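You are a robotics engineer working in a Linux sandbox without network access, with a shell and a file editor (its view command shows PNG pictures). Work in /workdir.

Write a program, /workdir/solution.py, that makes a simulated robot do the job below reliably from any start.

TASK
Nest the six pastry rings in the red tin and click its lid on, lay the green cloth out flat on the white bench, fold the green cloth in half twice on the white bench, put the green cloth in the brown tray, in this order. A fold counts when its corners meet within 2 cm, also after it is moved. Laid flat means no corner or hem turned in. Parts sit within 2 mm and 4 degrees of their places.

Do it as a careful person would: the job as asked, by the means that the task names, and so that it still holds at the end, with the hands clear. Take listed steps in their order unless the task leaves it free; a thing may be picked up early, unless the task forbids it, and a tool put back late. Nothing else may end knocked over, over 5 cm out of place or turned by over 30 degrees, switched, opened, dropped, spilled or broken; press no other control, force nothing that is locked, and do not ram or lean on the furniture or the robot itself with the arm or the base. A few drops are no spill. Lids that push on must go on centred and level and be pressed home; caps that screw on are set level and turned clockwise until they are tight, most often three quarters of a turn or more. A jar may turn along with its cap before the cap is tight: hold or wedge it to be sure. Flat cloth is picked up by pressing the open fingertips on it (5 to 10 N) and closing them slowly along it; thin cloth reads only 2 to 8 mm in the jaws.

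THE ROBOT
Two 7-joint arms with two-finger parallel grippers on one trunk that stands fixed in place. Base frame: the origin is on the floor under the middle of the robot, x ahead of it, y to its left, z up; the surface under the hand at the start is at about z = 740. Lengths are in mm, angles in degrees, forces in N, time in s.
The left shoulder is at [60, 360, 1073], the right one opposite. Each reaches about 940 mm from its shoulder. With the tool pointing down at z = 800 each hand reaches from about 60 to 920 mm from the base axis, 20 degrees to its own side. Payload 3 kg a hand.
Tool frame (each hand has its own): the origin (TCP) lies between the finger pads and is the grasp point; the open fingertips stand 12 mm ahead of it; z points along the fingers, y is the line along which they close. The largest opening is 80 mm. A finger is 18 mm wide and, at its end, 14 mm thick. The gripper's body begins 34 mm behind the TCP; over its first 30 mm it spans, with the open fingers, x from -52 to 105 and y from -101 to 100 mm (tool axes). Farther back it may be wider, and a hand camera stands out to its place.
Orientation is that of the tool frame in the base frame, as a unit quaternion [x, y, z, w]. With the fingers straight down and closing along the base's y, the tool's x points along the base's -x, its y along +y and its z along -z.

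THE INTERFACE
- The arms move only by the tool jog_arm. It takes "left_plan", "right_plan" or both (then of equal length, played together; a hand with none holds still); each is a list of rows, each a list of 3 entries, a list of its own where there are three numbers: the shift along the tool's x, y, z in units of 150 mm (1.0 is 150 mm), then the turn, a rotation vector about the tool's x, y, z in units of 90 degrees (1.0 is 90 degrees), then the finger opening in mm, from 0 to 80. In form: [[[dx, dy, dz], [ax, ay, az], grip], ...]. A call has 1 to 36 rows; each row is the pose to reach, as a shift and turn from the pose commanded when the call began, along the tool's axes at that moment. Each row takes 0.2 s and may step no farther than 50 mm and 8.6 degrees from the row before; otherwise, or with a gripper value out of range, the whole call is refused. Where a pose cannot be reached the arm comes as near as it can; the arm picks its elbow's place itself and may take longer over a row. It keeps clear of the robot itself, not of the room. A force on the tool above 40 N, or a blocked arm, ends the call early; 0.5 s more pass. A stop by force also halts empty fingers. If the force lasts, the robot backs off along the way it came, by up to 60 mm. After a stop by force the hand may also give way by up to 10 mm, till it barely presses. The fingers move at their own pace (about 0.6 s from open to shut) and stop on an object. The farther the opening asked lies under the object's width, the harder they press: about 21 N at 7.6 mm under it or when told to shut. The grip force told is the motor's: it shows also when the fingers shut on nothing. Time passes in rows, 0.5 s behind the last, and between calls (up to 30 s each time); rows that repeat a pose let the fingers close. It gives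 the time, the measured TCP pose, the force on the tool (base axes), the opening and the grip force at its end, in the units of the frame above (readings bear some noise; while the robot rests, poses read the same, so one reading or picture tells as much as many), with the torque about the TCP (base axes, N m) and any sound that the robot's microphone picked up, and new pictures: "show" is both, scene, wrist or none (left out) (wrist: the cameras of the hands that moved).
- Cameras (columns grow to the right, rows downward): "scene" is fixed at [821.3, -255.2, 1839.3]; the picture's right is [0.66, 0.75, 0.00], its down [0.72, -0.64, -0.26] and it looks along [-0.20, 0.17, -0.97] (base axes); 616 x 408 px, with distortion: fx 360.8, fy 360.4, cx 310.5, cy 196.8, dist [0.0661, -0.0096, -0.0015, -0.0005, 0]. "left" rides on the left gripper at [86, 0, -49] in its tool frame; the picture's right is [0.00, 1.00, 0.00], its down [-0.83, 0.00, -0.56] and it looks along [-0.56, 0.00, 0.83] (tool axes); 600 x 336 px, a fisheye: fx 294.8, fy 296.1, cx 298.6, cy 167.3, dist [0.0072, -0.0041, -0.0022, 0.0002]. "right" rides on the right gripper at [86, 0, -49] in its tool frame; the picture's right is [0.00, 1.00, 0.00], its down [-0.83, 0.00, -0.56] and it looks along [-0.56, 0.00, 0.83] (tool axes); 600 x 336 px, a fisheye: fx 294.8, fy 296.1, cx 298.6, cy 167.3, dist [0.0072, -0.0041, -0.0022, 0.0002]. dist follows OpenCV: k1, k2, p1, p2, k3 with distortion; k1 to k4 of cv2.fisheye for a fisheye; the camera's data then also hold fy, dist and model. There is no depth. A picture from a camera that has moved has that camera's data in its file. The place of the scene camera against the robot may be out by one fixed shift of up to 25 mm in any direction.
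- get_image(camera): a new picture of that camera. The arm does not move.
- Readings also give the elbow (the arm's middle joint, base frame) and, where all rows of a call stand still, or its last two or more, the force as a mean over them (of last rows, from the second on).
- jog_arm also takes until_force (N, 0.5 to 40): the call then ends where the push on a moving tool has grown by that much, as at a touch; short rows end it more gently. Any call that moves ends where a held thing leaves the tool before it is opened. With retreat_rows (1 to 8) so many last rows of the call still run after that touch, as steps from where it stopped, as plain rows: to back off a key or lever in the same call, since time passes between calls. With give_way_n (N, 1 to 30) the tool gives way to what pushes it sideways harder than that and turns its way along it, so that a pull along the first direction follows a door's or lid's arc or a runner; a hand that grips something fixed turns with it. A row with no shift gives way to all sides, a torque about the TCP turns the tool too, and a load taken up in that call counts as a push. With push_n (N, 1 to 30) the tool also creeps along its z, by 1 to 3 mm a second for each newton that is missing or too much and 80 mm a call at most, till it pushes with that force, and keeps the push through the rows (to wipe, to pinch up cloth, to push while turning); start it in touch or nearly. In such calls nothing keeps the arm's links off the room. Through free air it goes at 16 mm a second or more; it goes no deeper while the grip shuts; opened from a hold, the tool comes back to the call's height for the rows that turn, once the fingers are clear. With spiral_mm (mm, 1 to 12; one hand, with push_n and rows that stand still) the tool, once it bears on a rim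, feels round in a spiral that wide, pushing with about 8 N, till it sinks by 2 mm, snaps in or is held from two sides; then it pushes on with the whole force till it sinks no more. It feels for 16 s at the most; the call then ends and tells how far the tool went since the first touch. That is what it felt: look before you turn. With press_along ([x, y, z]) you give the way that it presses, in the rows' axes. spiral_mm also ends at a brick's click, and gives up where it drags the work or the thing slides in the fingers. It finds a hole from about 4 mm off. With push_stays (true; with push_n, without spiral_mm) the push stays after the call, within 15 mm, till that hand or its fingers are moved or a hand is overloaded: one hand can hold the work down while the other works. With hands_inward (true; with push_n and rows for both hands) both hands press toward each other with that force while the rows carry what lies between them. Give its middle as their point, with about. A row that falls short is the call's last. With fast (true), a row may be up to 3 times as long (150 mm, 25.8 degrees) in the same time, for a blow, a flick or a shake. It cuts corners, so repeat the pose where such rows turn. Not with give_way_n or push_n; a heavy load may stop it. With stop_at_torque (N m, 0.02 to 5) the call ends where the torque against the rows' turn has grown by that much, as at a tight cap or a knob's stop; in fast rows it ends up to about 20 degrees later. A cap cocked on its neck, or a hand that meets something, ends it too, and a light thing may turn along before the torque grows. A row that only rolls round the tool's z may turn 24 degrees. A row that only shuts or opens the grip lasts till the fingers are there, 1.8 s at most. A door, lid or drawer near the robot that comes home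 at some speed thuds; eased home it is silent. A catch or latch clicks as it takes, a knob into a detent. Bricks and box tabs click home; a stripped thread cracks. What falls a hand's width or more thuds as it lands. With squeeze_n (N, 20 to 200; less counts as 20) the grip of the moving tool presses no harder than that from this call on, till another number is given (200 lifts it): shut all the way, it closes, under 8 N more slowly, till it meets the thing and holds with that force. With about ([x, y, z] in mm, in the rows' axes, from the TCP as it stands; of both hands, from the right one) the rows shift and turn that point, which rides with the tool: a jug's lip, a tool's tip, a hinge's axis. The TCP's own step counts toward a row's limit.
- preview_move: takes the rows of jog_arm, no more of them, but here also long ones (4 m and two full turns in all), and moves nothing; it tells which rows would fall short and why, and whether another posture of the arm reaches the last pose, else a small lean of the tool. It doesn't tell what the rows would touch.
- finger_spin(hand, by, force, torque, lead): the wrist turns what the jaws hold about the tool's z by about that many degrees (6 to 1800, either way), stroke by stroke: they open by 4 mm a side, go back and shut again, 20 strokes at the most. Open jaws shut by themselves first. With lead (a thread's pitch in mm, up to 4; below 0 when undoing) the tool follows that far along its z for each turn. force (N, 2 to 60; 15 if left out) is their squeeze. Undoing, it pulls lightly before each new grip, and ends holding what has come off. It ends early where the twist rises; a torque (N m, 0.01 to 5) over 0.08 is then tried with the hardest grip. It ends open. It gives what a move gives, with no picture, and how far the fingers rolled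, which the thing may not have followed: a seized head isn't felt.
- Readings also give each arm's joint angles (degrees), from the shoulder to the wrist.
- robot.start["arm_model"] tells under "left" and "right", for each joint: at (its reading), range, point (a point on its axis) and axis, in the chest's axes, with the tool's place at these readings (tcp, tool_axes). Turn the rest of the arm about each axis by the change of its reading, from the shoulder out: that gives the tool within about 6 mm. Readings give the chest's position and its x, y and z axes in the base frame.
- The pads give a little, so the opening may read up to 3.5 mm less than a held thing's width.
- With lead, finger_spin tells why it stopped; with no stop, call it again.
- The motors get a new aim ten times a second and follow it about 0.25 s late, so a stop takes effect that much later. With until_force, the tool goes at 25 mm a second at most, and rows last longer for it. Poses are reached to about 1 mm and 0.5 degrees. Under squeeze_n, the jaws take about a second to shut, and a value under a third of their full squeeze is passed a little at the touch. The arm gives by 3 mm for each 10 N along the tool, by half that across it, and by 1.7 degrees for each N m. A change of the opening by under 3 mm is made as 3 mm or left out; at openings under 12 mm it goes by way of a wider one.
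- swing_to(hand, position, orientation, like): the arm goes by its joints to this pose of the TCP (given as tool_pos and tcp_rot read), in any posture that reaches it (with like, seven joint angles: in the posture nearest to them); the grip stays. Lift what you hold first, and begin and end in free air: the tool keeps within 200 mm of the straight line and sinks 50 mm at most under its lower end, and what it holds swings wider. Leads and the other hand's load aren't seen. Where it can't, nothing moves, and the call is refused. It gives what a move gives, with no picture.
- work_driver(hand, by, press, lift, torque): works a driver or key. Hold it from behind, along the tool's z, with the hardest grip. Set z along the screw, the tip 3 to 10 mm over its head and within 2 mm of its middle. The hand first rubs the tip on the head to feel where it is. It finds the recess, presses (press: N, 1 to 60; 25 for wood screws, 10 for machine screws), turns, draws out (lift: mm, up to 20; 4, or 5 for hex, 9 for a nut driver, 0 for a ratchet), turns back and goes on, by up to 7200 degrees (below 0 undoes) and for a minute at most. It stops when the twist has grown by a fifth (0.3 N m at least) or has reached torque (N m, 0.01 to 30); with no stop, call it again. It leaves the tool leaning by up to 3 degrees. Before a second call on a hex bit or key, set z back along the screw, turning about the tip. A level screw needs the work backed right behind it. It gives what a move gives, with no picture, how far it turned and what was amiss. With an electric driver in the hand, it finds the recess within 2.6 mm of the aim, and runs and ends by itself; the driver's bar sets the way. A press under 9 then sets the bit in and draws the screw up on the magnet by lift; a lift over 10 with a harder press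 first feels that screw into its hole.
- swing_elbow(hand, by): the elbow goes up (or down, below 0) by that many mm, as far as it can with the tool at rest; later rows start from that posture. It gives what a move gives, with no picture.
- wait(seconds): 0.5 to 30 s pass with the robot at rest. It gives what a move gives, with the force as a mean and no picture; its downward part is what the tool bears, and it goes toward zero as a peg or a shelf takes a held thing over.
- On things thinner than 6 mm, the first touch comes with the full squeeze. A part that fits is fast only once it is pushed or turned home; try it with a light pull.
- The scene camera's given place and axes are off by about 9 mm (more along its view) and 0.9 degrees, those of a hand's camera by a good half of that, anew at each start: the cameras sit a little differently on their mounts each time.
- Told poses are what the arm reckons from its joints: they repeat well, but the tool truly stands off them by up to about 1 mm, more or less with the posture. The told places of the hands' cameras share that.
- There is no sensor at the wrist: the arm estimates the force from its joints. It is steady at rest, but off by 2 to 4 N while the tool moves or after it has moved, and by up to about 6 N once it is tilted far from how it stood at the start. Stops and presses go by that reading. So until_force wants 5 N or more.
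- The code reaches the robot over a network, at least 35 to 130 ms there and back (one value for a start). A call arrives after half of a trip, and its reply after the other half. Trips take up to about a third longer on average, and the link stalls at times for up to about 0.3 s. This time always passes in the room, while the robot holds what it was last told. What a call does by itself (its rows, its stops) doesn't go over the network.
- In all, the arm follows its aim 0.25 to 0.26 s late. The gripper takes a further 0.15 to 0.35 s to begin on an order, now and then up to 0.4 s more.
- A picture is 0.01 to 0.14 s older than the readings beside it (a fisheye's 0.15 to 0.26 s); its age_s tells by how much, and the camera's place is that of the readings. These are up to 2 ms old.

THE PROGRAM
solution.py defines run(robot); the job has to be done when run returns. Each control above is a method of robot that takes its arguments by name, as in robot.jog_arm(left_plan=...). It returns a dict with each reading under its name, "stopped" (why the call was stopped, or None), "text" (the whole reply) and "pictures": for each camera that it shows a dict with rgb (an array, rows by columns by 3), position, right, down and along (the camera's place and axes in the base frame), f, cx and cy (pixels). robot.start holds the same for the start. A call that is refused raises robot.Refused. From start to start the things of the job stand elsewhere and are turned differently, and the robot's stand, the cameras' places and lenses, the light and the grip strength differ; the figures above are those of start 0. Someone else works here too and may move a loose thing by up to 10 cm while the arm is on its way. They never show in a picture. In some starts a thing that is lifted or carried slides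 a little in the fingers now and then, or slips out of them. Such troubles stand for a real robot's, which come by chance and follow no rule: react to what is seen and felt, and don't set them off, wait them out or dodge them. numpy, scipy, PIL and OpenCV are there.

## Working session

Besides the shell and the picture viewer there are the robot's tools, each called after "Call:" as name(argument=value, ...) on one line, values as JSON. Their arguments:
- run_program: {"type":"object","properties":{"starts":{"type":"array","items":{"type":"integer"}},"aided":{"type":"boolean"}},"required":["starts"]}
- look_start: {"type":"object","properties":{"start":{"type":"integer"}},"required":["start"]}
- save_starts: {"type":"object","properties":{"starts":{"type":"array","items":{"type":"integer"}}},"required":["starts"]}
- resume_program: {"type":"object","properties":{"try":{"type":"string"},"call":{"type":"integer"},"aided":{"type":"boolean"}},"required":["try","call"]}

Start 0 reads:
clock: 0.0
left_tool_pos: [539.1, 346.1, 1004.4]
left_tcp_rot: [0.0, 1.0, 0.0, -0.001]
left_contact_force: [0.0, 0.0, 0.0]
left_torque: [0.0, 0.0, 0.0]
left_finger_gap: 79.9
left_grasp_force: 0.0
left_joint angles: [0.9, -6.7, 0.8, 136.9, 0.1, 49.9, 1.5]
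left_elbow: [105.0, 358.0, 1396.2]
right_tool_pos: [553.6, -183.4, 1012.9]
right_tcp_rot: [0.0, 1.0, 0.0, 0.0]
right_contact_force: [0.0, 0.0, 0.0]
right_torque: [0.0, 0.0, 0.0]
right_finger_gap: 79.9
right_grasp_force: 0.1
right_joint angles: [13.4, -0.1, 6.3, 127.8, 0.0, 52.3, 19.7]
right_elbow: [137.0, -331.9, 1389.0]
chest position: [0.1, -0.1, 1072.9]
chest axes: [[1.0, -0.0002, 0.0], [0.0002, 1.0, 0.0], [0.0, 0.0, 1.0]]
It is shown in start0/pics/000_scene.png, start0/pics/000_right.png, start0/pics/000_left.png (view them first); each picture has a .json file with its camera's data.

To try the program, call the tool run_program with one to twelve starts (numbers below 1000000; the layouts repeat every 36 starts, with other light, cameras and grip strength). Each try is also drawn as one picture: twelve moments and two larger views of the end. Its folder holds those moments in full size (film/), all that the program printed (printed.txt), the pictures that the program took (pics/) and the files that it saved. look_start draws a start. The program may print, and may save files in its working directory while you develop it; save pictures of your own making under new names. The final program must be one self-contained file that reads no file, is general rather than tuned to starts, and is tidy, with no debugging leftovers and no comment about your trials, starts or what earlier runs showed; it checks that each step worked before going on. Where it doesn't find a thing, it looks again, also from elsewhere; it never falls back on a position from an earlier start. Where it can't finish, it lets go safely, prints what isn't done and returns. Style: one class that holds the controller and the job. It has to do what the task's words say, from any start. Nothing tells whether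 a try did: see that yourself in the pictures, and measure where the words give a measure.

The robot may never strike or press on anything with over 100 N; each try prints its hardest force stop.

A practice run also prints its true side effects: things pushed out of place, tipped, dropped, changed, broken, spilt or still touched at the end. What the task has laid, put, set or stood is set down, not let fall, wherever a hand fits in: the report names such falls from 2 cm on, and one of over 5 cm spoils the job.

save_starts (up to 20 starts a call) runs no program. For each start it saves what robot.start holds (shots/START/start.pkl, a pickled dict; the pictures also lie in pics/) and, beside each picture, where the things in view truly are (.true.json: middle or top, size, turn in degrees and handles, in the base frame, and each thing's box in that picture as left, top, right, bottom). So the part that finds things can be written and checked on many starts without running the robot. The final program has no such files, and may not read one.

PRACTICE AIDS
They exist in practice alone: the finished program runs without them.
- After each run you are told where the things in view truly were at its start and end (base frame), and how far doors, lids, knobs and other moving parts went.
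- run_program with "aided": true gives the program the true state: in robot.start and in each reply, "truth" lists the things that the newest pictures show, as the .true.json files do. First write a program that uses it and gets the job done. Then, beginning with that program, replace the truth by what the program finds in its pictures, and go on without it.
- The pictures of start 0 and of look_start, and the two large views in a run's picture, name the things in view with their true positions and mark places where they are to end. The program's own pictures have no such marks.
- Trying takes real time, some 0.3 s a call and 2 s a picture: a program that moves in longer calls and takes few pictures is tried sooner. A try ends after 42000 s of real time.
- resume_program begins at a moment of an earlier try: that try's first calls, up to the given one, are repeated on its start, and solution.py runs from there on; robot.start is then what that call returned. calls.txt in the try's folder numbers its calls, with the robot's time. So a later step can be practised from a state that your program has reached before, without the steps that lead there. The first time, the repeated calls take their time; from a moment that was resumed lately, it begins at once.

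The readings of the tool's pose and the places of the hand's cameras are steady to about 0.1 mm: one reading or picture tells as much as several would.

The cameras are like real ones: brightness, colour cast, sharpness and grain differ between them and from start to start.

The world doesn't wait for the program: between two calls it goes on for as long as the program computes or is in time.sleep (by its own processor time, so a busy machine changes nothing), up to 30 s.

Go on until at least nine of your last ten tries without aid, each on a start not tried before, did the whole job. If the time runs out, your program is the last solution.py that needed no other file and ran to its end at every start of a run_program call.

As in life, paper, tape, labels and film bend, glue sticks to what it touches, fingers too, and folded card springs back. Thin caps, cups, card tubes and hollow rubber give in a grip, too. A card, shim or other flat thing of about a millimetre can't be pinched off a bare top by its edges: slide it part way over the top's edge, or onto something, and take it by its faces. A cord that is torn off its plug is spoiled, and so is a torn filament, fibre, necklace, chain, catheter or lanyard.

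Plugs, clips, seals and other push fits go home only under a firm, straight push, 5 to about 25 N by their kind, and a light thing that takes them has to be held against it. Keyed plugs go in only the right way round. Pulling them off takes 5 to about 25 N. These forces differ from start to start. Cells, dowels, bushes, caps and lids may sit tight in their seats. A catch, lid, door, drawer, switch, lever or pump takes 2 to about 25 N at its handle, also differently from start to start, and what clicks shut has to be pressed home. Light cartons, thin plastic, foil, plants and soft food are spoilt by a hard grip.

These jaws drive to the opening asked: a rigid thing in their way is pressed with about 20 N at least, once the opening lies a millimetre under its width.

```bash
cd /workdir; ls -laR . | head -50; cat start0/pics/*.json; nproc; free -g; python3 -c "import cv2, scipy, numpy; print(cv2.__version__, scipy.__version__, numpy.__version__)"; pip list 2>/dev/null
```

```text
.:
total 16
drwxr-xr-x  4 agent agent 4096 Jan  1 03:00 .
drwxr-xr-x 22 root  root  4096 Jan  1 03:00 ..
drwxr-xr-x  2 agent agent 4096 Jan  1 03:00 pics
drwxr-xr-x  3 agent agent 4096 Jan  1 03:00 start0

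./pics:
total 8
drwxr-xr-x 2 agent agent 4096 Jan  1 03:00 .
drwxr-xr-x 4 agent agent 4096 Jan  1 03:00 ..

./start0:
total 12
drwxr-xr-x 3 agent agent 4096 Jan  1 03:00 .
drwxr-xr-x 4 agent agent 4096 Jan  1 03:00 ..
drwxr-xr-x 2 agent agent 4096 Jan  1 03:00 pics

./start0/pics:
total 924
drwxr-xr-x 2 agent agent   4096 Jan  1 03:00 .
drwxr-xr-x 3 agent agent   4096 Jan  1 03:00 ..
-rw-r--r-- 1 agent agent    270 Jan  1  1970 000_left.json
-rw-r--r-- 1 agent agent 231813 Jan  1  1970 000_left.png
-rw-r--r-- 1 agent agent    268 Jan  1  1970 000_right.json
-rw-r--r-- 1 agent agent 286776 Jan  1  1970 000_right.png
-rw-r--r-- 1 agent agent    275 Jan  1  1970 000_scene.json
-rw-r--r-- 1 agent agent 398385 Jan  1  1970 000_scene.png
{"position": [453.5, 345.1, 1054.0], "right": [0.0001, 1.0, 0.0001], "down": [0.8276, -0.0001, 0.5614], "along": [0.5614, 0.0001, -0.8276], "f": 294.8, "cx": 298.6, "cy": 167.3, "fy": 296.1, "dist": [0.0072, -0.0041, -0.0022, 0.0002], "model": "fisheye", "age_s": 0.232}{"position": [467.4, -183.1, 1063.0], "right": [-0.0007, 1.0, 0.0], "down": [0.8269, 0.0005, 0.5624], "along": [0.5624, 0.0004, -0.8269], "f": 294.8, "cx": 298.6, "cy": 167.3, "fy": 296.1, "dist": [0.0072, -0.0041, -0.0022, 0.0002], "model": "fisheye", "age_s": 0.227}{"position": [821.3, -255.2, 1839.3], "right": [0.6622, 0.7493, 0.0], "down": [0.7235, -0.6394, -0.2603], "along": [-0.195, 0.1724, -0.9655], "f": 360.8, "cx": 310.5, "cy": 196.8, "fy": 360.4, "dist": [0.0661, -0.0096, -0.0015, -0.0005, 0], "model": "radial", "age_s": 0.081}2
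               total        used        free      shared  buff/cache   available
Mem:               3           0           3           0           0           3
Swap:              0           0           0
4.12.0 1.16.1 2.3.5
```

View /workdir/start0/pics/000_scene.png

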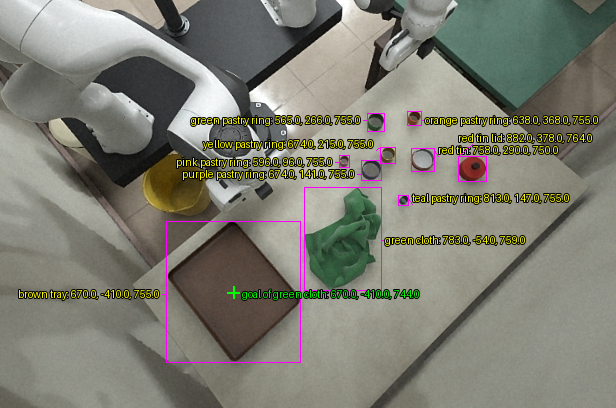

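View /workdir/start0/pics/000_right.png

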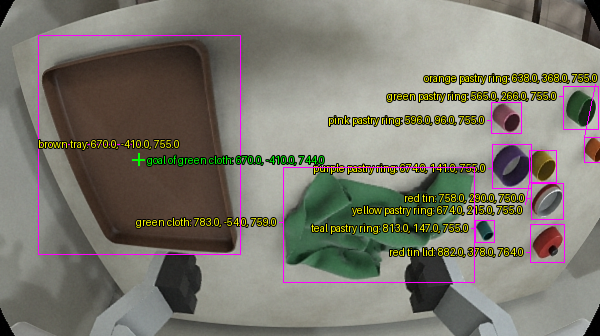

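View /workdir/start0/pics/000_left.png

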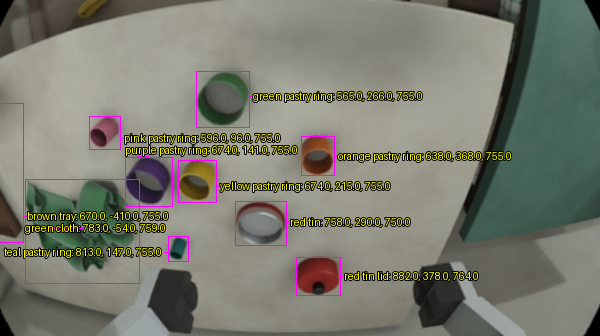

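Call:
save_starts(starts=[0,1,2,3,4,5,6,7,8,9,10,11,12,13,14,15,16,17,18,19])

```text
shots/0: start.pkl, pics/000_scene.true.json, pics/000_right.true.json, pics/000_left.true.json
shots/1: start.pkl, pics/000_scene.true.json, pics/000_right.true.json, pics/000_left.true.json
shots/2: start.pkl, pics/000_scene.true.json, pics/000_right.true.json, pics/000_left.true.json
shots/3: start.pkl, pics/000_scene.true.json, pics/000_right.true.json, pics/000_left.true.json
shots/4: start.pkl, pics/000_scene.true.json, pics/000_right.true.json, pics/000_left.true.json
shots/5: start.pkl, pics/000_scene.true.json, pics/000_right.true.json, pics/000_left.true.json
shots/6: start.pkl, pics/000_scene.true.json, pics/000_right.true.json, pics/000_left.true.json
shots/7: start.pkl, pics/000_scene.true.json, pics/000_right.true.json, pics/000_left.true.json
shots/8: start.pkl, pics/000_scene.true.json, pics/000_right.true.json, pics/000_left.true.json
shots/9: start.pkl, pics/000_scene.true.json, pics/000_right.true.json, pics/000_left.true.json
shots/10: start.pkl, pics/000_scene.true.json, pics/000_right.true.json, pics/000_left.true.json
shots/11: start.pkl, pics/000_scene.true.json, pics/000_right.true.json, pics/000_left.true.json
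shots/12: start.pkl, pics/000_scene.true.json, pics/000_right.true.json, pics/000_left.true.json
shots/13: start.pkl, pics/000_scene.true.json, pics/000_right.true.json, pics/000_left.true.json
shots/14: start.pkl, pics/000_scene.true.json, pics/000_right.true.json, pics/000_left.true.json
shots/15: start.pkl, pics/000_scene.true.json, pics/000_right.true.json, pics/000_left.true.json
shots/16: start.pkl, pics/000_scene.true.json, pics/000_right.true.json, pics/000_left.true.json
shots/17: start.pkl, pics/000_scene.true.json, pics/000_right.true.json, pics/000_left.true.json
shots/18: start.pkl, pics/000_scene.true.json, pics/000_right.true.json, pics/000_left.true.json
shots/19: start.pkl, pics/000_scene.true.json, pics/000_right.true.json, pics/000_left.true.json
```

```bash
cd /workdir; ls; ls shots shots/0 shots/0/* ; cat shots/0/pics/*true.json
```

```text
pics
shots
start0
shots/0/start.pkl

shots:
0
1
10
11
12
13
14
15
16
17
18
19
2
3
4
5
6
7
8
9

shots/0:
pics
start.pkl

shots/0/pics:
000_left.json
000_left.png
000_left.true.json
000_right.json
000_right.png
000_right.true.json
000_scene.json
000_scene.png
000_scene.true.json
{"time_s": 0.0, "things": [{"name": "red tin", "centre": [758.0, 290.0, 750.0], "size": [72.0, 72.0, 20.0], "yaw": 90.0, "tilt": 0, "foot_top_z": [740.0, 760.0], "box": [235, 201, 286, 245]}, {"name": "purple pastry ring", "centre": [674.0, 141.0, 755.0], "size": [58.0, 58.0, 30.0], "yaw": -95.0, "tilt": 0, "foot_top_z": [740.0, 770.0], "box": [125, 157, 172, 206]}, {"name": "green pastry ring", "centre": [565.0, 266.0, 755.0], "size": [51.0, 51.0, 30.0], "yaw": -78.0, "tilt": 0, "foot_top_z": [740.0, 770.0], "box": [196, 71, 249, 127]}, {"name": "yellow pastry ring", "centre": [674.0, 215.0, 755.0], "size": [44.0, 44.0, 30.0], "yaw": -176.0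, "tilt": 0, "foot_top_z": [740.0, 770.0], "box": [178, 160, 216, 202]}, {"name": "orange pastry ring", "centre": [638.0, 368.0, 755.0], "size": [37.0, 37.0, 30.0], "yaw": 144.0, "tilt": 0, "foot_top_z": [740.0, 770.0], "box": [301, 136, 334, 175]}, {"name": "pink pastry ring", "centre": [596.0, 96.0, 755.0], "size": [30.0, 30.0, 30.0], "yaw": -117.0, "tilt": 0, "foot_top_z": [740.0, 770.0], "box": [89, 116, 120, 149]}, {"name": "teal pastry ring", "centre": [813.0, 147.0, 755.0], "size": [23.0, 23.0, 30.0], "yaw": 23.0, "tilt": 0, "foot_top_z": [740.0, 770.0], "box": [168, 236, 188, 261]}, {"name": "red tin lid", "centre": [882.0, 378.0, 764.0], "size": [74.0, 74.0, 49.0], "yaw": 97.0, "tilt": 0, "foot_top_z": [740.0, 789.0], "box": [296, 257, 340, 295]}, {"name": "green cloth", "centre": [783.0, -54.0, 759.0], "corners": [[860.0, -207.0, 763.0], [807.0, 58.0, 746.0], [687.0, 66.0, 760.0], [685.0, -155.0, 741.0]], "top_z": 806.0, "own_corners": [[732.0, 77.0, 741.0], [824.0, 4.0, 741.0], [826.0, -106.0, 766.0], [685.0, -155.0, 741.0]], "lies_open": 0.25, "box": [25, 179, 139, 283]}, {"name": "white bench", "top": [810.0, -10.0, 740.0], "size": [1220.0, 680.0], "yaw": -90.0}, {"name": "shift tray", "top": [670.0, -410.0, 744.0], "size": [244.0, 314.0], "yaw": -90.0}, {"name": "brown tray", "centre": [670.0, -410.0, 755.0], "size": [250.0, 320.0, 30.0], "yaw": -90.0, "tilt": 0, "foot_top_z": [740.0, 770.0], "box": [-33, 103, 23, 242]}]}{"time_s": 0.0, "things": [{"name": "red tin", "centre": [758.0, 290.0, 750.0], "size": [72.0, 72.0, 20.0], "yaw": 90.0, "tilt": 0, "foot_top_z": [740.0, 760.0], "box": [531, 183, 563, 219]}, {"name": "purple pastry ring", "centre": [674.0, 141.0, 755.0], "size": [58.0, 58.0, 30.0], "yaw": -95.0, "tilt": 0, "foot_top_z": [740.0, 770.0], "box":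 [492, 144, 531, 188]}, {"name": "green pastry ring", "centre": [565.0, 266.0, 755.0], "size": [51.0, 51.0, 30.0], "yaw": -78.0, "tilt": 0, "foot_top_z": [740.0, 770.0], "box": [563, 86, 598, 129]}, {"name": "yellow pastry ring", "centre": [674.0, 215.0, 755.0], "size": [44.0, 44.0, 30.0], "yaw": -176.0, "tilt": 0, "foot_top_z": [740.0, 770.0], "box": [529, 150, 556, 182]}, {"name": "orange pastry ring", "centre": [638.0, 368.0, 755.0], "size": [37.0, 37.0, 30.0], "yaw": 144.0, "tilt": 0, "foot_top_z": [740.0, 770.0], "box": [584, 137, 606, 162]}, {"name": "pink pastry ring", "centre": [596.0, 96.0, 755.0], "size": [30.0, 30.0, 30.0], "yaw": -117.0, "tilt": 0, "foot_top_z": [740.0, 770.0], "box": [491, 102, 521, 133]}, {"name": "teal pastry ring", "centre": [813.0, 147.0, 755.0], "size": [23.0, 23.0, 30.0], "yaw": 23.0, "tilt": 0, "foot_top_z": [740.0, 770.0], "box": [475, 220, 494, 242]}, {"name": "red tin lid", "centre": [882.0, 378.0, 764.0], "size": [74.0, 74.0, 49.0], "yaw": 97.0, "tilt": 0, "foot_top_z": [740.0, 789.0], "box": [530, 224, 564, 262]}, {"name": "green cloth", "centre": [783.0, -54.0, 759.0], "corners": [[860.0, -207.0, 763.0], [807.0, 58.0, 746.0], [687.0, 66.0, 760.0], [685.0, -155.0, 741.0]], "top_z": 806.0, "own_corners": [[732.0, 77.0, 741.0], [824.0, 4.0, 741.0], [826.0, -106.0, 766.0], [685.0, -155.0, 741.0]], "lies_open": 0.25, "box": [283, 167, 474, 282]}, {"name": "white bench", "top": [810.0, -10.0, 740.0], "size": [1220.0, 680.0], "yaw": -90.0}, {"name": "shift tray", "top": [670.0, -410.0, 744.0], "size": [244.0, 314.0], "yaw": -90.0}, {"name": "brown tray", "centre": [670.0, -410.0, 755.0], "size": [250.0, 320.0, 30.0], "yaw": -90.0, "tilt": 0, "foot_top_z": [740.0, 770.0], "box": [38, 35, 240, 254]}]}{"time_s": 0.0, "things": [{"name": "red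 tin", "centre": [758.0, 290.0, 750.0], "size": [72.0, 72.0, 20.0], "yaw": 90.0, "tilt": 0, "foot_top_z": [740.0, 760.0], "box": [411, 148, 434, 171]}, {"name": "purple pastry ring", "centre": [674.0, 141.0, 755.0], "size": [58.0, 58.0, 30.0], "yaw": -95.0, "tilt": 0, "foot_top_z": [740.0, 770.0], "box": [361, 160, 381, 180]}, {"name": "green pastry ring", "centre": [565.0, 266.0, 755.0], "size": [51.0, 51.0, 30.0], "yaw": -78.0, "tilt": 0, "foot_top_z": [740.0, 770.0], "box": [367, 113, 384, 131]}, {"name": "yellow pastry ring", "centre": [674.0, 215.0, 755.0], "size": [44.0, 44.0, 30.0], "yaw": -176.0, "tilt": 0, "foot_top_z": [740.0, 770.0], "box": [380, 147, 395, 163]}, {"name": "orange pastry ring", "centre": [638.0, 368.0, 755.0], "size": [37.0, 37.0, 30.0], "yaw": 144.0, "tilt": 0, "foot_top_z": [740.0, 770.0], "box": [407, 111, 421, 125]}, {"name": "pink pastry ring", "centre": [596.0, 96.0, 755.0], "size": [30.0, 30.0, 30.0], "yaw": -117.0, "tilt": 0, "foot_top_z": [740.0, 770.0], "box": [339, 155, 349, 167]}, {"name": "teal pastry ring", "centre": [813.0, 147.0, 755.0], "size": [23.0, 23.0, 30.0], "yaw": 23.0, "tilt": 0, "foot_top_z": [740.0, 770.0], "box": [398, 195, 408, 205]}, {"name": "red tin lid", "centre": [882.0, 378.0, 764.0], "size": [74.0, 74.0, 49.0], "yaw": 97.0, "tilt": 0, "foot_top_z": [740.0, 789.0], "box": [458, 156, 486, 181]}, {"name": "green cloth", "centre": [783.0, -54.0, 759.0], "corners": [[860.0, -207.0, 763.0], [807.0, 58.0, 746.0], [687.0, 66.0, 760.0], [685.0, -155.0, 741.0]], "top_z": 806.0, "own_corners": [[732.0, 77.0, 741.0], [824.0, 4.0, 741.0], [826.0, -106.0, 766.0], [685.0, -155.0, 741.0]], "lies_open": 0.25, "box": [304, 187, 381, 290]}, {"name": "white bench", "top": [810.0, -10.0, 740.0], "size": [1220.0, 680.0], "yaw": -90.0},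 {"name": "shift tray", "top": [670.0, -410.0, 744.0], "size": [244.0, 314.0], "yaw": -90.0}, {"name": "brown tray", "centre": [670.0, -410.0, 755.0], "size": [250.0, 320.0, 30.0], "yaw": -90.0, "tilt": 0, "foot_top_z": [740.0, 770.0], "box": [166, 221, 300, 362]}]}
```

Call:
save_starts(starts=[20,21,22,23,24,25,26,27,28,29,30,31,32,33,34,35,36,37,38,39])

```text
shots/20: start.pkl, pics/000_scene.true.json, pics/000_right.true.json, pics/000_left.true.json
shots/21: start.pkl, pics/000_scene.true.json, pics/000_right.true.json, pics/000_left.true.json
shots/22: start.pkl, pics/000_scene.true.json, pics/000_right.true.json, pics/000_left.true.json
shots/23: start.pkl, pics/000_scene.true.json, pics/000_right.true.json, pics/000_left.true.json
shots/24: start.pkl, pics/000_scene.true.json, pics/000_right.true.json, pics/000_left.true.json
shots/25: start.pkl, pics/000_scene.true.json, pics/000_right.true.json, pics/000_left.true.json
shots/26: start.pkl, pics/000_scene.true.json, pics/000_right.true.json, pics/000_left.true.json
shots/27: start.pkl, pics/000_scene.true.json, pics/000_right.true.json, pics/000_left.true.json
shots/28: start.pkl, pics/000_scene.true.json, pics/000_right.true.json, pics/000_left.true.json
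shots/29: start.pkl, pics/000_scene.true.json, pics/000_right.true.json, pics/000_left.true.json
shots/30: start.pkl, pics/000_scene.true.json, pics/000_right.true.json, pics/000_left.true.json
shots/31: start.pkl, pics/000_scene.true.json, pics/000_right.true.json, pics/000_left.true.json
shots/32: start.pkl, pics/000_scene.true.json, pics/000_right.true.json, pics/000_left.true.json
shots/33: start.pkl, pics/000_scene.true.json, pics/000_right.true.json, pics/000_left.true.json
shots/34: start.pkl, pics/000_scene.true.json, pics/000_right.true.json, pics/000_left.true.json
shots/35: start.pkl, pics/000_scene.true.json, pics/000_right.true.json, pics/000_left.true.json
shots/36: start.pkl, pics/000_scene.true.json, pics/000_right.true.json, pics/000_left.true.json
shots/37: start.pkl, pics/000_scene.true.json, pics/000_right.true.json, pics/000_left.true.json
shots/38: start.pkl, pics/000_scene.true.json, pics/000_right.true.json, pics/000_left.true.json
shots/39: start.pkl, pics/000_scene.true.json, pics/000_right.true.json, pics/000_left.true.json
```

```bash
cd /workdir; cat > dump.py <<'E'
import json,pickle,sys
for s in range(40):
    t=json.load(open(f'shots/{s}/pics/000_scene.true.json'))
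    d=pickle.load(open(f'shots/{s}/start.pkl','rb'))
    print('==',s, 'cam',d['pictures']['scene']['position'], 'L',d['left_tool_pos'],'R',d['right_tool_pos'], 'chest', d['chest position'])
    o=''
    for th in t['things']:
        n=th['name'].replace(' pastry ring','')
        c=th.get('centre',th.get('top'))
        o+=f"{n}:{[int(v) for v in c]}"+(f"s{[int(v) for v in th['size']]}" if 'size' in th else '')+(f"y{int(th['yaw'])}" if ('tray' in n or 'bench' in n) else '')+' '
    print(o)
E
python3 dump.py | head -60; python3 -c "
import pickle
d=pickle.load(open('shots/0/start.pkl','rb'))
for k,v in d.items():
    if k=='pictures':
        for c,p in v.items(): print(c,{a:(b if a!='rgb' else b.shape) for a,b in p.items()})
    else: print(k,v)
"
```

```text
== 0 cam [ 821.3 -255.2 1839.3] L [539.1, 346.1, 1004.4] R [553.6, -183.4, 1012.9] chest [0.1, -0.1, 1072.9]
red tin:[758, 290, 750]s[72, 72, 20] purple:[674, 141, 755]s[58, 58, 30] green:[565, 266, 755]s[51, 51, 30] yellow:[674, 215, 755]s[44, 44, 30] orange:[638, 368, 755]s[37, 37, 30] pink:[596, 96, 755]s[30, 30, 30] teal:[813, 147, 755]s[23, 23, 30] red tin lid:[882, 378, 764]s[74, 74, 49] green cloth:[783, -54, 759] white bench:[810, -10, 740]s[1220, 680]y-90 shift tray:[670, -410, 744]s[244, 314]y-90 brown tray:[670, -410, 755]s[250, 320, 30]y-90 
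== 1 cam [ 473.1 -235.  1880.5] L [545.8, 369.8, 1033.4] R [480.5, -67.9, 1024.3] chest [-0.2, 0.3, 1073.0]
red tin:[543, 410, 750]s[72, 72, 20] purple:[760, 409, 755]s[58, 58, 30] green:[421, 362, 755]s[51, 51, 30] yellow:[361, 105, 755]s[44, 44, 30] orange:[459, 464, 755]s[37, 37, 30] pink:[665, 227, 755]s[30, 30, 30] teal:[630, 283, 755]s[23, 23, 30] red tin lid:[593, 184, 764]s[74, 74, 49] green cloth:[646, -40, 761] white bench:[660, -10, 740]s[1220, 680]y-90 shift tray:[520, -410, 744]s[244, 314]y-90 brown tray:[520, -410, 755]s[250, 320, 30]y-90 
== 2 cam [ 817.4  202.7 1905.8] L [528.2, 215.0, 1049.6] R [521.2, -170.0, 1053.0] chest [0.1, -0.0, 1073.0]
red tin:[715, 245, 750]s[72, 72, 20] purple:[713, 379, 755]s[58, 58, 30] green:[658, 91, 755]s[51, 51, 30] yellow:[704, 484, 755]s[44, 44, 30] orange:[573, 330, 755]s[37, 37, 30] pink:[531, 128, 755]s[30, 30, 30] teal:[776, 333, 755]s[23, 23, 30] red tin lid:[821, 197, 764]s[74, 74, 49] green cloth:[741, -102, 760] white bench:[810, -60, 740]s[1220, 680]y-90 shift tray:[670, -460, 744]s[244, 314]y-90 brown tray:[670, -460, 755]s[250, 320, 30]y-90 
== 3 cam [ 584.7 -197.3 1932.9] L [516.2, 292.8, 1041.7] R [530.9, -100.1, 1093.8] chest [0.0, -0.1, 1073.1]
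red tin:[410, 461, 750]s[72, 72, 20] purple:[531, 240, 755]s[58, 58, 30] green:[449, 291, 755]s[51, 51, 30] yellow:[682, 118, 755]s[44, 44, 30] orange:[556, 416, 755]s[37, 37, 30] pink:[541, 111, 755]s[30, 30, 30] teal:[413, 180, 755]s[23, 23, 30] red tin lid:[680, 442, 764]s[74, 74, 49] green cloth:[624, -99, 760] white bench:[660, -60, 740]s[1220, 680]y-90 shift tray:[520, -460, 744]s[244, 314]y-90 
== 4 cam [ 679.9  -86.9 1917. ] L [534.3, 407.5, 986.2] R [603.5, -154.3, 1093.7] chest [0.1, 0.1, 1072.9]
red tin:[618, 479, 750]s[72, 72, 20] purple:[632, 147, 755]s[58, 58, 30] green:[385, 406, 755]s[51, 51, 30] yellow:[452, 532, 755]s[44, 44, 30] orange:[597, 350, 755]s[37, 37, 30] pink:[788, 358, 755]s[30, 30, 30] teal:[478, 226, 755]s[23, 23, 30] red tin lid:[742, 253, 764]s[74, 74, 49] green cloth:[630, -8, 761] white bench:[660, -10, 740]s[1220, 680]y-90 shift tray:[520, -410, 744]s[244, 314]y-90 brown tray:[520, -410, 755]s[250, 320, 30]y-90 
== 5 cam [ 729.3 -103.6 1898.9] L [482.8, 245.2, 1084.8] R [591.7, -177.3, 1024.7] chest [0.2, 0.0, 1073.1]
red tin:[686, 162, 750]s[72, 72, 20] purple:[553, 509, 755]s[58, 58, 30] green:[464, 144, 755]s[51, 51, 30] yellow:[595, 280, 755]s[44, 44, 30] orange:[669, 356, 755]s[37, 37, 30] pink:[409, 461, 755]s[30, 30, 30] teal:[597, 408, 755]s[23, 23, 30] red tin lid:[521, 382, 764]s[74, 74, 49] green cloth:[550, -39, 758] white bench:[660, -10, 740]s[1220, 680]y-90 shift tray:[520, -410, 744]s[244, 314]y-90 brown tray:[520, -410, 755]s[250, 320, 30]y-90 
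== 6 cam [ 740.3 -215.8 1901.2] L [604.2, 236.6, 1059.6] R [594.0, -253.3, 1077.0] chest [-0.0, -0.1, 1073.0]
red tin:[672, 134, 750]s[72, 72, 20] purple:[611, 544, 755]s[58, 58, 30] green:[472, 236, 755]s[51, 51, 30] yellow:[631, 272, 755]s[44, 44, 30] orange:[777, 387, 755]s[37, 37, 30] pink:[488, 307, 755]s[30, 30, 30] teal:[574, 192, 755]s[23, 23, 30] red tin lid:[449, 451, 764]s[74, 74, 49] green cloth:[611, -49, 761] white bench:[710, -10, 740]s[1220, 680]y-90 shift tray:[570, -410, 744]s[244, 314]y-90 brown tray:[570, -410, 755]s[250, 320, 30]y-90 
== 7 cam [ 672.7  -26.7 2311.5] L [655.6, 219.0, 1089.2] R [591.9, -295.8, 1059.2] chest [-0.2, -0.1, 1073.0]
red tin:[467, 439, 750]s[72, 72, 20] purple:[671, 264, 755]s[58, 58, 30] green:[576, 283, 755]s[51, 51, 30] yellow:[625, 416, 755]s[44, 44, 30] orange:[705, 96, 755]s[37, 37, 30] pink:[576, 138, 755]s[30, 30, 30] teal:[650, 33, 755]s[23, 23, 30] red tin lid:[809, 29, 764]s[74, 74, 49] green cloth:[728, -131, 760] white bench:[760, -110, 740]s[1220, 680]y-90 shift tray:[620, -510, 744]s[244, 314]y-90 brown tray:[620, -510, 755]s[250, 320, 30]y-90 
== 8 cam [ 114.3  160.9 1836. ] L [624.2, 227.7, 1000.9] R [589.6, -255.7, 994.1] chest [-0.0, 0.2, 1073.0]
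red tin:[446, 350, 750]s[72, 72, 20] purple:[483, 218, 755]s[58, 58, 30] green:[335, 204, 755]s[51, 51, 30] yellow:[364, 282, 755]s[44, 44, 30] orange:[395, 98, 755]s[37, 37, 30] pink:[564, -20, 755]s[30, 30, 30] teal:[269, -36, 755]s[23, 23, 30] red tin lid:[586, 234, 764]s[74, 74, 49] green cloth:[456, -120, 761] white bench:[560, -110, 740]s[1220, 680]y-90 shift tray:[420, -510, 744]s[244, 314]y-90 brown tray:[420, -510, 755]s[250, 320, 30]y-90 
== 9 cam [ 770.8  -87.8 1890.8] L [478.9, 250.1, 1060.5] R [603.7, -142.3, 1016.5] chest [-0.1, 0.1, 1072.8]
red tin:[922, 373, 750]s[72, 72, 20] purple:[511, 472, 755]s[58, 58, 30] green:[828, 218, 755]s[51, 51, 30] yellow:[466, 135, 755]s[44, 44, 30] orange:[748, 121, 755]s[37, 37, 30] pink:[642, 156, 755]s[30, 30, 30] teal:[693, 474, 755]s[23, 23, 30] red tin lid:[646, 303, 764]s[74, 74, 49] green cloth:[699, -52, 760] white bench:[760, -10, 740]s[1220, 680]y-90 shift tray:[620, -410, 744]s[244, 314]y-90 brown tray:[620, -410, 755]s[250, 320, 30]y-90 
== 10 cam [ 858.8  -60.1 2262.7] L [468.6, 295.2, 1013.8] R [675.7, -128.0, 1094.3] chest [0.2, 0.1, 1072.8]
red tin:[551, 470, 750]s[72, 72, 20] purple:[628, 270, 755]s[58, 58, 30] green:[460, 323, 755]s[51, 51, 30] yellow:[695, 429, 755]s[44, 44, 30] orange:[437, 407, 755]s[37, 37, 30] pink:[432, 206, 755]s[30, 30, 30] teal:[380, 103, 755]s[23, 23, 30] red tin lid:[745, 139, 764]s[74, 74, 49] green cloth:[676, -127, 759] white bench:[710, -60, 740]s[1220, 680]y-90 shift tray:[570, -460, 744]s[244, 314]y-90 
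== 11 cam [ 778.5   15.7 1910.1] L [525.8, 313.9, 1022.1] R [634.2, -240.1, 1085.9] chest [0.1, 0.1, 1073.1]
red tin:[445, 109, 750]s[72, 72, 20] purple:[598, 158, 755]s[58, 58, 30] green:[535, 517, 755]s[51, 51, 30] yellow:[504, 224, 755]s[44, 44, 30] orange:[500, 298, 755]s[37, 37, 30] pink:[671, 216, 755]s[30, 30, 30] teal:[572, 329, 755]s[23, 23, 30] red tin lid:[800, 67, 764]s[74, 74, 49] green cloth:[660, -33, 760] white bench:[710, -10, 740]s[1220, 680]y-90 shift tray:[570, -410, 744]s[244, 314]y-90 brown tray:[570, -410, 755]s[250, 320, 30]y-90 
== 12 cam [ 747.1   26.7 1909.3] L [462.9, 241.5, 1033.0] R [599.9, -197.1, 991.2] chest [-0.1, -0.1, 1073.2]
red tin:[760, 219, 750]s[72, 72, 20] purple:[662, 475, 755]s[58, 58, 30] green:[549, 276, 755]s[51, 51, 30] yellow:[877, 364, 755]s[44, 44, 30] orange:[509, 458, 755]s[37, 37, 30] pink:[561, 95, 755]s[30, 30, 30] teal:[578, 406, 755]s[23, 23, 30] red tin lid:[685, 334, 764]s[74, 74, 49] green cloth:[697, -86, 759] white bench:[760, -10, 740]s[1220, 680]y-90 shift tray:[620, -410, 744]s[244, 314]y-90 brown tray:[620, -410, 755]s[250, 320, 30]y-90 
== 13 cam [ 221.7 -231.2 1904.5] L [507.7, 257.1, 1053.8] R [568.2, -134.0, 1045.9] chest [0.1, -0.0, 1072.9]
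red tin:[552, 267, 750]s[72, 72, 20] purple:[359, 139, 755]s[58, 58, 30] green:[378, 453, 755]s[51, 51, 30] yellow:[385, 217, 755]s[44, 44, 30] orange:[421, 323, 755]s[37, 37, 30] pink:[271, 297, 755]s[30, 30, 30] teal:[390, 37, 755]s[23, 23, 30] red tin lid:[582, 120, 764]s[74, 74, 49] green cloth:[523, -53, 763] white bench:[610, -60, 740]s[1220, 680]y-90 shift tray:[470, -460, 744]s[244, 314]y-90 
== 14 cam [ 730.  -191.1 1913.2] L [618.3, 314.8, 1069.5] R [574.0, -237.5, 1039.4] chest [0.0, 0.1, 1073.1]
red tin:[501, 84, 750]s[72, 72, 20] purple:[480, 530, 755]s[58, 58, 30] green:[503, 332, 755]s[51, 51, 30] yellow:[641, 435, 755]s[44, 44, 30] orange:[832, 461, 755]s[37, 37, 30] pink:[536, 209, 755]s[30, 30, 30] teal:[831, 354, 755]s[23, 23, 30] red tin lid:[899, 198, 764]s[74, 74, 49] green cloth:[639, -111, 760] white bench:[760, -10, 740]s[1220, 680]y-90 shift tray:[620, -410, 744]s[244, 314]y-90 brown tray:[620, -410, 755]s[250, 320, 30]y-90 
== 15 cam [ 638.  -447.8 1863.7] L [571.5, 139.4, 1068.9] R [528.5, -315.9, 1088.0] chest [-0.1, -0.1, 1073.1]
red tin:[717, 61, 750]s[72, 72, 20] purple:[536, 80, 755]s[58, 58, 30] green:[472, 219, 755]s[51, 51, 30] yellow:[711, 278, 755]s[44, 44, 30] orange:[563, 301, 755]s[37, 37, 30] pink:[423, -26, 755]s[30, 30, 30] teal:[396, 114, 755]s[23, 23, 30] red tin lid:[426, 412, 764]s[74, 74, 49] green cloth:[608, -130, 759] white bench:[660, -110, 740]s[1220, 680]y-90 shift tray:[520, -510, 744]s[244, 314]y-90 brown tray:[520, -510, 755]s[250, 320, 30]y-90 
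== 16 cam [ 596.5 -182.2 1918.5] L [622.9, 257.0, 999.8] R [566.0, -188.0, 1011.8] chest [-0.1, 0.1, 1073.1]
red tin:[742, 151, 750]s[72, 72, 20] purple:[528, 286, 755]s[58, 58, 30] green:[567, 385, 755]s[51, 51, 30] yellow:[493, 147, 755]s[44, 44, 30] orange:[410, 326, 755]s[37, 37, 30] pink:[406, 226, 755]s[30, 30, 30] teal:[416, 145, 755]s[23, 23, 30] red tin lid:[692, 22, 764]s[74, 74, 49] green cloth:[535, -116, 762] white bench:[660, -110, 740]s[1220, 680]y-90 shift tray:[520, -510, 744]s[244, 314]y-90 brown tray:[520, -510, 755]s[250, 320, 30]y-90 
== 17 cam [ 709.6 -174.2 1864.5] L [570.2, 370.8, 1047.4] R [590.0, -215.2, 1013.6] chest [0.1, 0.1, 1073.1]
red tin:[662, 167, 750]s[72, 72, 20] purple:[465, 347, 755]s[58, 58, 30] green:[414, 252, 755]s[51, 51, 30] yellow:[532, 232, 755]s[44, 44, 30] orange:[385, 436, 755]s[37, 37, 30] pink:[367, 183, 755]s[30, 30, 30] teal:[654, 372, 755]s[23, 23, 30] red tin lid:[815, 284, 764]s[74, 74, 49] green cloth:[546, -71, 763] white bench:[660, -10, 740]s[1220, 680]y-90 shift tray:[520, -410, 744]s[244, 314]y-90 brown tray:[520, -410, 755]s[250, 320, 30]y-90 
== 18 cam [ 636.4  -58.6 2275.9] L [630.0, 238.9, 1075.5] R [526.4, -230.3, 1066.0] chest [0.0, 0.1, 1072.9]
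red tin:[755, 152, 750]s[72, 72, 20] purple:[341, 157, 755]s[58, 58, 30] green:[552, 99, 755]s[51, 51, 30] yellow:[344, 455, 755]s[44, 44, 30] orange:[320, 254, 755]s[37, 37, 30] pink:[419, 105, 755]s[30, 30, 30] teal:[406, 217, 755]s[23, 23, 30] red tin lid:[679, 457, 764]s[74, 74, 49] green cloth:[500, -105, 761] white bench:[610, -60, 740]s[1220, 680]y-90 shift tray:[470, -460, 744]s[244, 314]y-90 brown tray:[470, -460, 755]s[250, 320, 30]y-90 
== 19 cam [ 669.   -89.3 1905.8] L [631.8, 289.4, 990.5] R [562.0, -152.0, 1023.2] chest [0.1, -0.1, 1073.1]
red tin:[635, 121, 750]s[72, 72, 20] purple:[477, 257, 755]s[58, 58, 30] green:[480, 408, 755]s[51, 51, 30] yellow:[826, 194, 755]s[44, 44, 30] orange:[686, 433, 755]s[37, 37, 30] pink:[693, 328, 755]s[30, 30, 30] teal:[557, 186, 755]s[23, 23, 30] red tin lid:[613, 294, 764]s[74, 74, 49] green cloth:[563, -111, 760] white bench:[710, -60, 740]s[1220, 680]y-90 shift tray:[570, -460, 744]s[244, 314]y-90 brown tray:[570, -460, 755]s[250, 320, 30]y-90 
== 20 cam [ 838.6  849.6 1841.3] L [503.5, 153.1, 1010.8] R [610.5, -272.4, 1071.8] chest [0.1, -0.0, 1073.2]
red tin:[645, 94, 750]s[72, 72, 20] purple:[436, 301, 755]s[58, 58, 30] green:[372, 75, 755]s[51, 51, 30] yellow:[430, 224, 755]s[44, 44, 30] orange:[733, 418, 755]s[37, 37, 30] pink:[517, 147, 755]s[30, 30, 30] teal:[449, 30, 755]s[23, 23, 30] red tin lid:[598, 259, 764]s[74, 74, 49] green cloth:[616, -155, 762] white bench:[660, -110, 740]s[1220, 680]y-90 shift tray:[520, -510, 744]s[244, 314]y-90 brown tray:[520, -510, 755]s[250, 320, 30]y-90 
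== 21 cam [ 342.2 -262.3 1896.7] L [658.9, 217.9, 1084.0] R [496.9, -248.5, 1044.7] chest [-0.1, 0.1, 1073.1]
red tin:[842, 90, 750]s[72, 72, 20] purple:[725, 106, 755]s[58, 58, 30] green:[540, 229, 755]s[51, 51, 30] yellow:[695, 237, 755]s[44, 44, 30] orange:[674, 317, 755]s[37, 37, 30] pink:[509, 431, 755]s[30, 30, 30] teal:[697, 38, 755]s[23, 23, 30] red tin lid:[666, 442, 764]s[74, 74, 49] green cloth:[649, -112, 762] white bench:[760, -110, 740]s[1220, 680]y-90 shift tray:[620, -510, 744]s[244, 314]y-90 brown tray:[620, -510, 755]s[250, 320, 30]y-90 
== 22 cam [ 561.   -87.7 1947.6] L [627.8, 245.5, 1007.6] R [521.3, -226.8, 1004.3] chest [0.1, 0.0, 1072.9]
red tin:[503, 194, 750]s[72, 72, 20] purple:[414, 324, 755]s[58, 58, 30] green:[650, 71, 755]s[51, 51, 30] yellow:[521, 435, 755]s[44, 44, 30] orange:[432, 441, 755]s[37, 37, 30] pink:[508, 64, 755]s[30, 30, 30] teal:[613, 252, 755]s[23, 23, 30] red tin lid:[711, 371, 764]s[74, 74, 49] green cloth:[590, -193, 760] white bench:[660, -110, 740]s[1220, 680]y-90 shift tray:[520, -510, 744]s[244, 314]y-90 brown tray:[520, -510, 755]s[250, 320, 30]y-90 
== 23 cam [ 571.6 -114.9 1906.7] L [548.0, 327.4, 1077.7] R [600.3, -236.7, 1022.8] chest [-0.1, -0.1, 1073.0]
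red tin:[653, 78, 750]s[72, 72, 20] purple:[511, 112, 755]s[58, 58, 30] green:[445, 261, 755]s[51, 51, 30] yellow:[311, 108, 755]s[44, 44, 30] orange:[453, 441, 755]s[37, 37, 30] pink:[404, 105, 755]s[30, 30, 30] teal:[474, 380, 755]s[23, 23, 30] red tin lid:[701, 330, 764]s[74, 74, 49] green cloth:[545, -115, 762] white bench:[610, -60, 740]s[1220, 680]y-90 shift tray:[470, -460, 744]s[244, 314]y-90 brown tray:[470, -460, 755]s[250, 320, 30]y-90 
== 24 cam [ 773.  -117.2 1900.6] L [477.4, 271.4, 1051.4] R [654.5, -185.5, 1054.7] chest [-0.1, -0.2, 1073.1]
red tin:[705, 387, 750]s[72, 72, 20] purple:[441, 263, 755]s[58, 58, 30] green:[772, 179, 755]s[51, 51, 30] yellow:[529, 190, 755]s[44, 44, 30] orange:[397, 180, 755]s[37, 37, 30] pink:[577, 449, 755]s[30, 30, 30] teal:[434, 384, 755]s[23, 23, 30] red tin lid:[496, 87, 764]s[74, 74, 49] green cloth:[661, -130, 759] white bench:[710, -60, 740]s[1220, 680]y-90 shift tray:[570, -460, 744]s[244, 314]y-90 brown tray:[570, -460, 755]s[250, 320, 30]y-90 
== 25 cam [ 568.3 -100.9 1953.2] L [460.8, 265.7, 1028.8] R [616.7, -185.1, 1069.7] chest [-0.0, -0.0, 1072.8]
red tin:[382, 334, 750]s[72, 72, 20] purple:[524, 542, 755]s[58, 58, 30] green:[607, 235, 755]s[51, 51, 30] yellow:[649, 418, 755]s[44, 44, 30] orange:[506, 276, 755]s[37, 37, 30] pink:[505, 176, 755]s[30, 30, 30] teal:[397, 207, 755]s[23, 23, 30] red tin lid:[704, 138, 764]s[74, 74, 49] green cloth:[612, -39, 762] white bench:[660, -10, 740]s[1220, 680]y-90 shift tray:[520, -410, 744]s[244, 314]y-90 brown tray:[520, -410, 755]s[250, 320, 30]y-90 
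== 26 cam [ 784.9 -312.8 1824.6] L [619.9, 279.6, 1007.8] R [595.5, -222.3, 990.4] chest [-0.1, -0.1, 1073.0]
red tin:[620, 66, 750]s[72, 72, 20] purple:[370, 247, 755]s[58, 58, 30] green:[378, 425, 755]s[51, 51, 30] yellow:[426, 131, 755]s[44, 44, 30] orange:[639, 377, 755]s[37, 37, 30] pink:[333, 333, 755]s[30, 30, 30] teal:[434, 349, 755]s[23, 23, 30] red tin lid:[732, 119, 764]s[74, 74, 49] green cloth:[502, -156, 762] white bench:[610, -60, 740]s[1220, 680]y-90 shift tray:[470, -460, 744]s[244, 314]y-90 brown tray:[470, -460, 755]s[250, 320, 30]y-90 
== 27 cam [ 814.5 -226.9 1836. ] L [472.8, 292.7, 1052.6] R [522.3, -199.2, 1088.1] chest [-0.2, -0.3, 1073.1]
red tin:[520, 266, 750]s[72, 72, 20] purple:[623, 287, 755]s[58, 58, 30] green:[376, 263, 755]s[51, 51, 30] yellow:[446, 399, 755]s[44, 44, 30] orange:[666, 416, 755]s[37, 37, 30] pink:[537, 479, 755]s[30, 30, 30] teal:[602, 146, 755]s[23, 23, 30] red tin lid:[747, 204, 764]s[74, 74, 49] green cloth:[585, -75, 760] white bench:[660, -10, 740]s[1220, 680]y-90 shift tray:[520, -410, 744]s[244, 314]y-90 brown tray:[520, -410, 755]s[250, 320, 30]y-90 
== 28 cam [ 803.2 -353.1 2214.6] L [597.2, 272.1, 1077.1] R [614.9, -143.4, 1090.6] chest [-0.2, 0.0, 1072.9]
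red tin:[381, 181, 750]s[72, 72, 20] purple:[424, 448, 755]s[58, 58, 30] green:[488, 117, 755]s[51, 51, 30] yellow:[546, 493, 755]s[44, 44, 30] orange:[502, 213, 755]s[37, 37, 30] pink:[596, 159, 755]s[30, 30, 30] teal:[486, 377, 755]s[23, 23, 30] red tin lid:[731, 213, 764]s[74, 74, 49] green cloth:[690, -23, 759] white bench:[710, -10, 740]s[1220, 680]y-90 shift tray:[570, -410, 744]s[244, 314]y-90 brown tray:[570, -410, 755]s[250, 320, 30]y-90 
== 29 cam [ 646.9  -10.7 1914.7] L [496.2, 331.9, 1068.6] R [527.9, -106.0, 1089.3] chest [-0.1, 0.0, 1073.1]
red tin:[688, 227, 750]s[72, 72, 20] purple:[662, 561, 755]s[58, 58, 30] green:[334, 392, 755]s[51, 51, 30] yellow:[457, 358, 755]s[44, 44, 30] orange:[329, 123, 755]s[37, 37, 30] pink:[360, 457, 755]s[30, 30, 30] teal:[408, 249, 755]s[23, 23, 30] red tin lid:[698, 421, 764]s[74, 74, 49] green cloth:[489, 3, 763] white bench:[610, 40, 740]s[1220, 680]y-90 shift tray:[470, -360, 744]s[244, 314]y-90 brown tray:[470, -360, 755]s[250, 320, 30]y-90 
stopped None
text clock: 0.0
left_tool_pos: [539.1, 346.1, 1004.4]
left_tcp_rot: [0.0, 1.0, 0.0, -0.001]
left_contact_force: [0.0, 0.0, 0.0]
left_torque: [0.0, 0.0, 0.0]
left_finger_gap: 79.9
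left_grasp_force: 0.0
left_joint angles: [0.9, -6.7, 0.8, 136.9, 0.1, 49.9, 1.5]
left_elbow: [105.0, 358.0, 1396.2]
right_tool_pos: [553.6, -183.4, 1012.9]
right_tcp_rot: [0.0, 1.0, 0.0, 0.0]
right_contact_force: [0.0, 0.0, 0.0]
right_torque: [0.0, 0.0, 0.0]
right_finger_gap: 79.9
right_grasp_force: 0.1
right_joint angles: [13.4, -0.1, 6.3, 127.8, 0.0, 52.3, 19.7]
right_elbow: [137.0, -331.9, 1389.0]
chest position: [0.1, -0.1, 1072.9]
chest axes: [[1.0, -0.0002, 0.0], [0.0002, 1.0, 0.0], [0.0, 0.0, 1.0]]
clock 0.0
left_tool_pos [539.1, 346.1, 1004.4]
left_tcp_rot [0.0, 1.0, 0.0, -0.001]
left_contact_force [0.0, 0.0, 0.0]
left_torque [0.0, 0.0, 0.0]
left_finger_gap 79.9
left_grasp_force 0.0
left_joint angles [0.9, -6.7, 0.8, 136.9, 0.1, 49.9, 1.5]
left_elbow [105.0, 358.0, 1396.2]
right_tool_pos [553.6, -183.4, 1012.9]
right_tcp_rot [0.0, 1.0, 0.0, 0.0]
right_contact_force [0.0, 0.0, 0.0]
right_torque [0.0, 0.0, 0.0]
right_finger_gap 79.9
right_grasp_force 0.1
right_joint angles [13.4, -0.1, 6.3, 127.8, 0.0, 52.3, 19.7]
right_elbow [137.0, -331.9, 1389.0]
chest position [0.1, -0.1, 1072.9]
chest axes [[1.0, -0.0002, 0.0], [0.0002, 1.0, 0.0], [0.0, 0.0, 1.0]]
scene {'position': array([ 821.3, -255.2, 1839.3]), 'right': array([0.6622, 0.7493, 0.    ]), 'down': array([ 0.7235, -0.6394, -0.2603]), 'along': array([-0.195 ,  0.1724, -0.9655]), 'f': 360.8, 'cx': 310.5, 'cy': 196.8, 'fy': 360.4, 'dist': array([ 0.0661, -0.0096, -0.0015, -0.0005,  0.    ]), 'model': 'radial', 'age_s': 0.081, 'rgb': (408, 616, 3)}
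right {'position': array([ 467.4, -183.1, 1063. ]), 'right': array([-7.e-04,  1.e+00,  0.e+00]), 'down': array([8.269e-01, 5.000e-04, 5.624e-01]), 'along': array([ 5.624e-01,  4.000e-04, -8.269e-01]), 'f': 294.8, 'cx': 298.6, 'cy': 167.3, 'fy': 296.1, 'dist': array([ 0.0072, -0.0041, -0.0022,  0.0002]), 'model': 'fisheye', 'age_s': 0.227, 'rgb': (336, 600, 3)}
left {'position': array([ 453.5,  345.1, 1054. ]), 'right': array([1.e-04, 1.e+00, 1.e-04]), 'down': array([ 8.276e-01, -1.000e-04,  5.614e-01]), 'along': array([ 5.614e-01,  1.000e-04, -8.276e-01]), 'f': 294.8, 'cx': 298.6, 'cy': 167.3, 'fy': 296.1, 'dist': array([ 0.0072, -0.0041, -0.0022,  0.0002]), 'model': 'fisheye', 'age_s': 0.232, 'rgb': (336, 600, 3)}
arm_model {'left': {'at': [0.85, -6.73, 0.8, 136.92, 0.12, 49.87, 1.55], 'range': [[-164.0, 164.0], [-99.0, 99.0], [-164.0, 164.0], [6.0, 174.0], [-164.0, 164.0], [-33.0, 179.0], [-209.0, 119.0]], 'point': [[60.0, 360.0, 0.0], [60.0, 360.0, 0.0], [23.0, 360.6, 313.8], [104.9, 358.2, 323.5], [451.3, 348.5, 138.7], [451.3, 348.5, 138.7], [539.1, 346.1, 31.6]], 'axis': [[0.0, 0.0, -1.0], [0.0149, 0.9999, 0.0], [0.1172, -0.0017, -0.9931], [0.0288, 0.9996, 0.0016], [-0.7636, 0.021, 0.6454], [0.0275, 0.9996, 0.0001], [0.001, -0.0001, 1.0]], 'slides': [False, False, False, False, False, False, False], 'tcp': [539.0, 346.1, -68.4], 'tool_axes': [[-1.0, 0.0006, 0.001], [0.0006, 1.0, 0.0001], [-0.001, 0.0001, -1.0]]}, 'right': {'at': [13.39, -0.13, 6.31, 127.8, 0.01, 52.31, 19.68], 'range': [[-164.0, 164.0], [-99.0, 99.0], [-164.0, 164.0], [6.0, 174.0], [-164.0, 164.0], [-33.0, 179.0], [-209.0, 119.0]], 'point': [[60.0, -360.0, 0.0], [60.0, -360.0, 0.0], [59.3, -360.2, 316.0], [137.0, -332.4, 316.2], [470.6, -213.0, 146.8], [470.6, -213.0, 146.8], [553.5, -183.3, 39.8]],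 'axis': [[0.0, 0.0, 1.0], [-0.2315, 0.9728, 0.0], [-0.0022, -0.0005, 1.0], [-0.3371, 0.9415, -0.0002], [0.7452, 0.2666, -0.6112], [-0.3369, 0.9415, -0.0001], [0.0003, 0.0, -1.0]], 'slides': [False, False, False, False, False, False, False], 'tcp': [553.5, -183.3, -60.2], 'tool_axes': [[-1.0, -0.0002, -0.0003], [-0.0002, 1.0, 0.0], [0.0003, 0.0, -1.0]]}}
```

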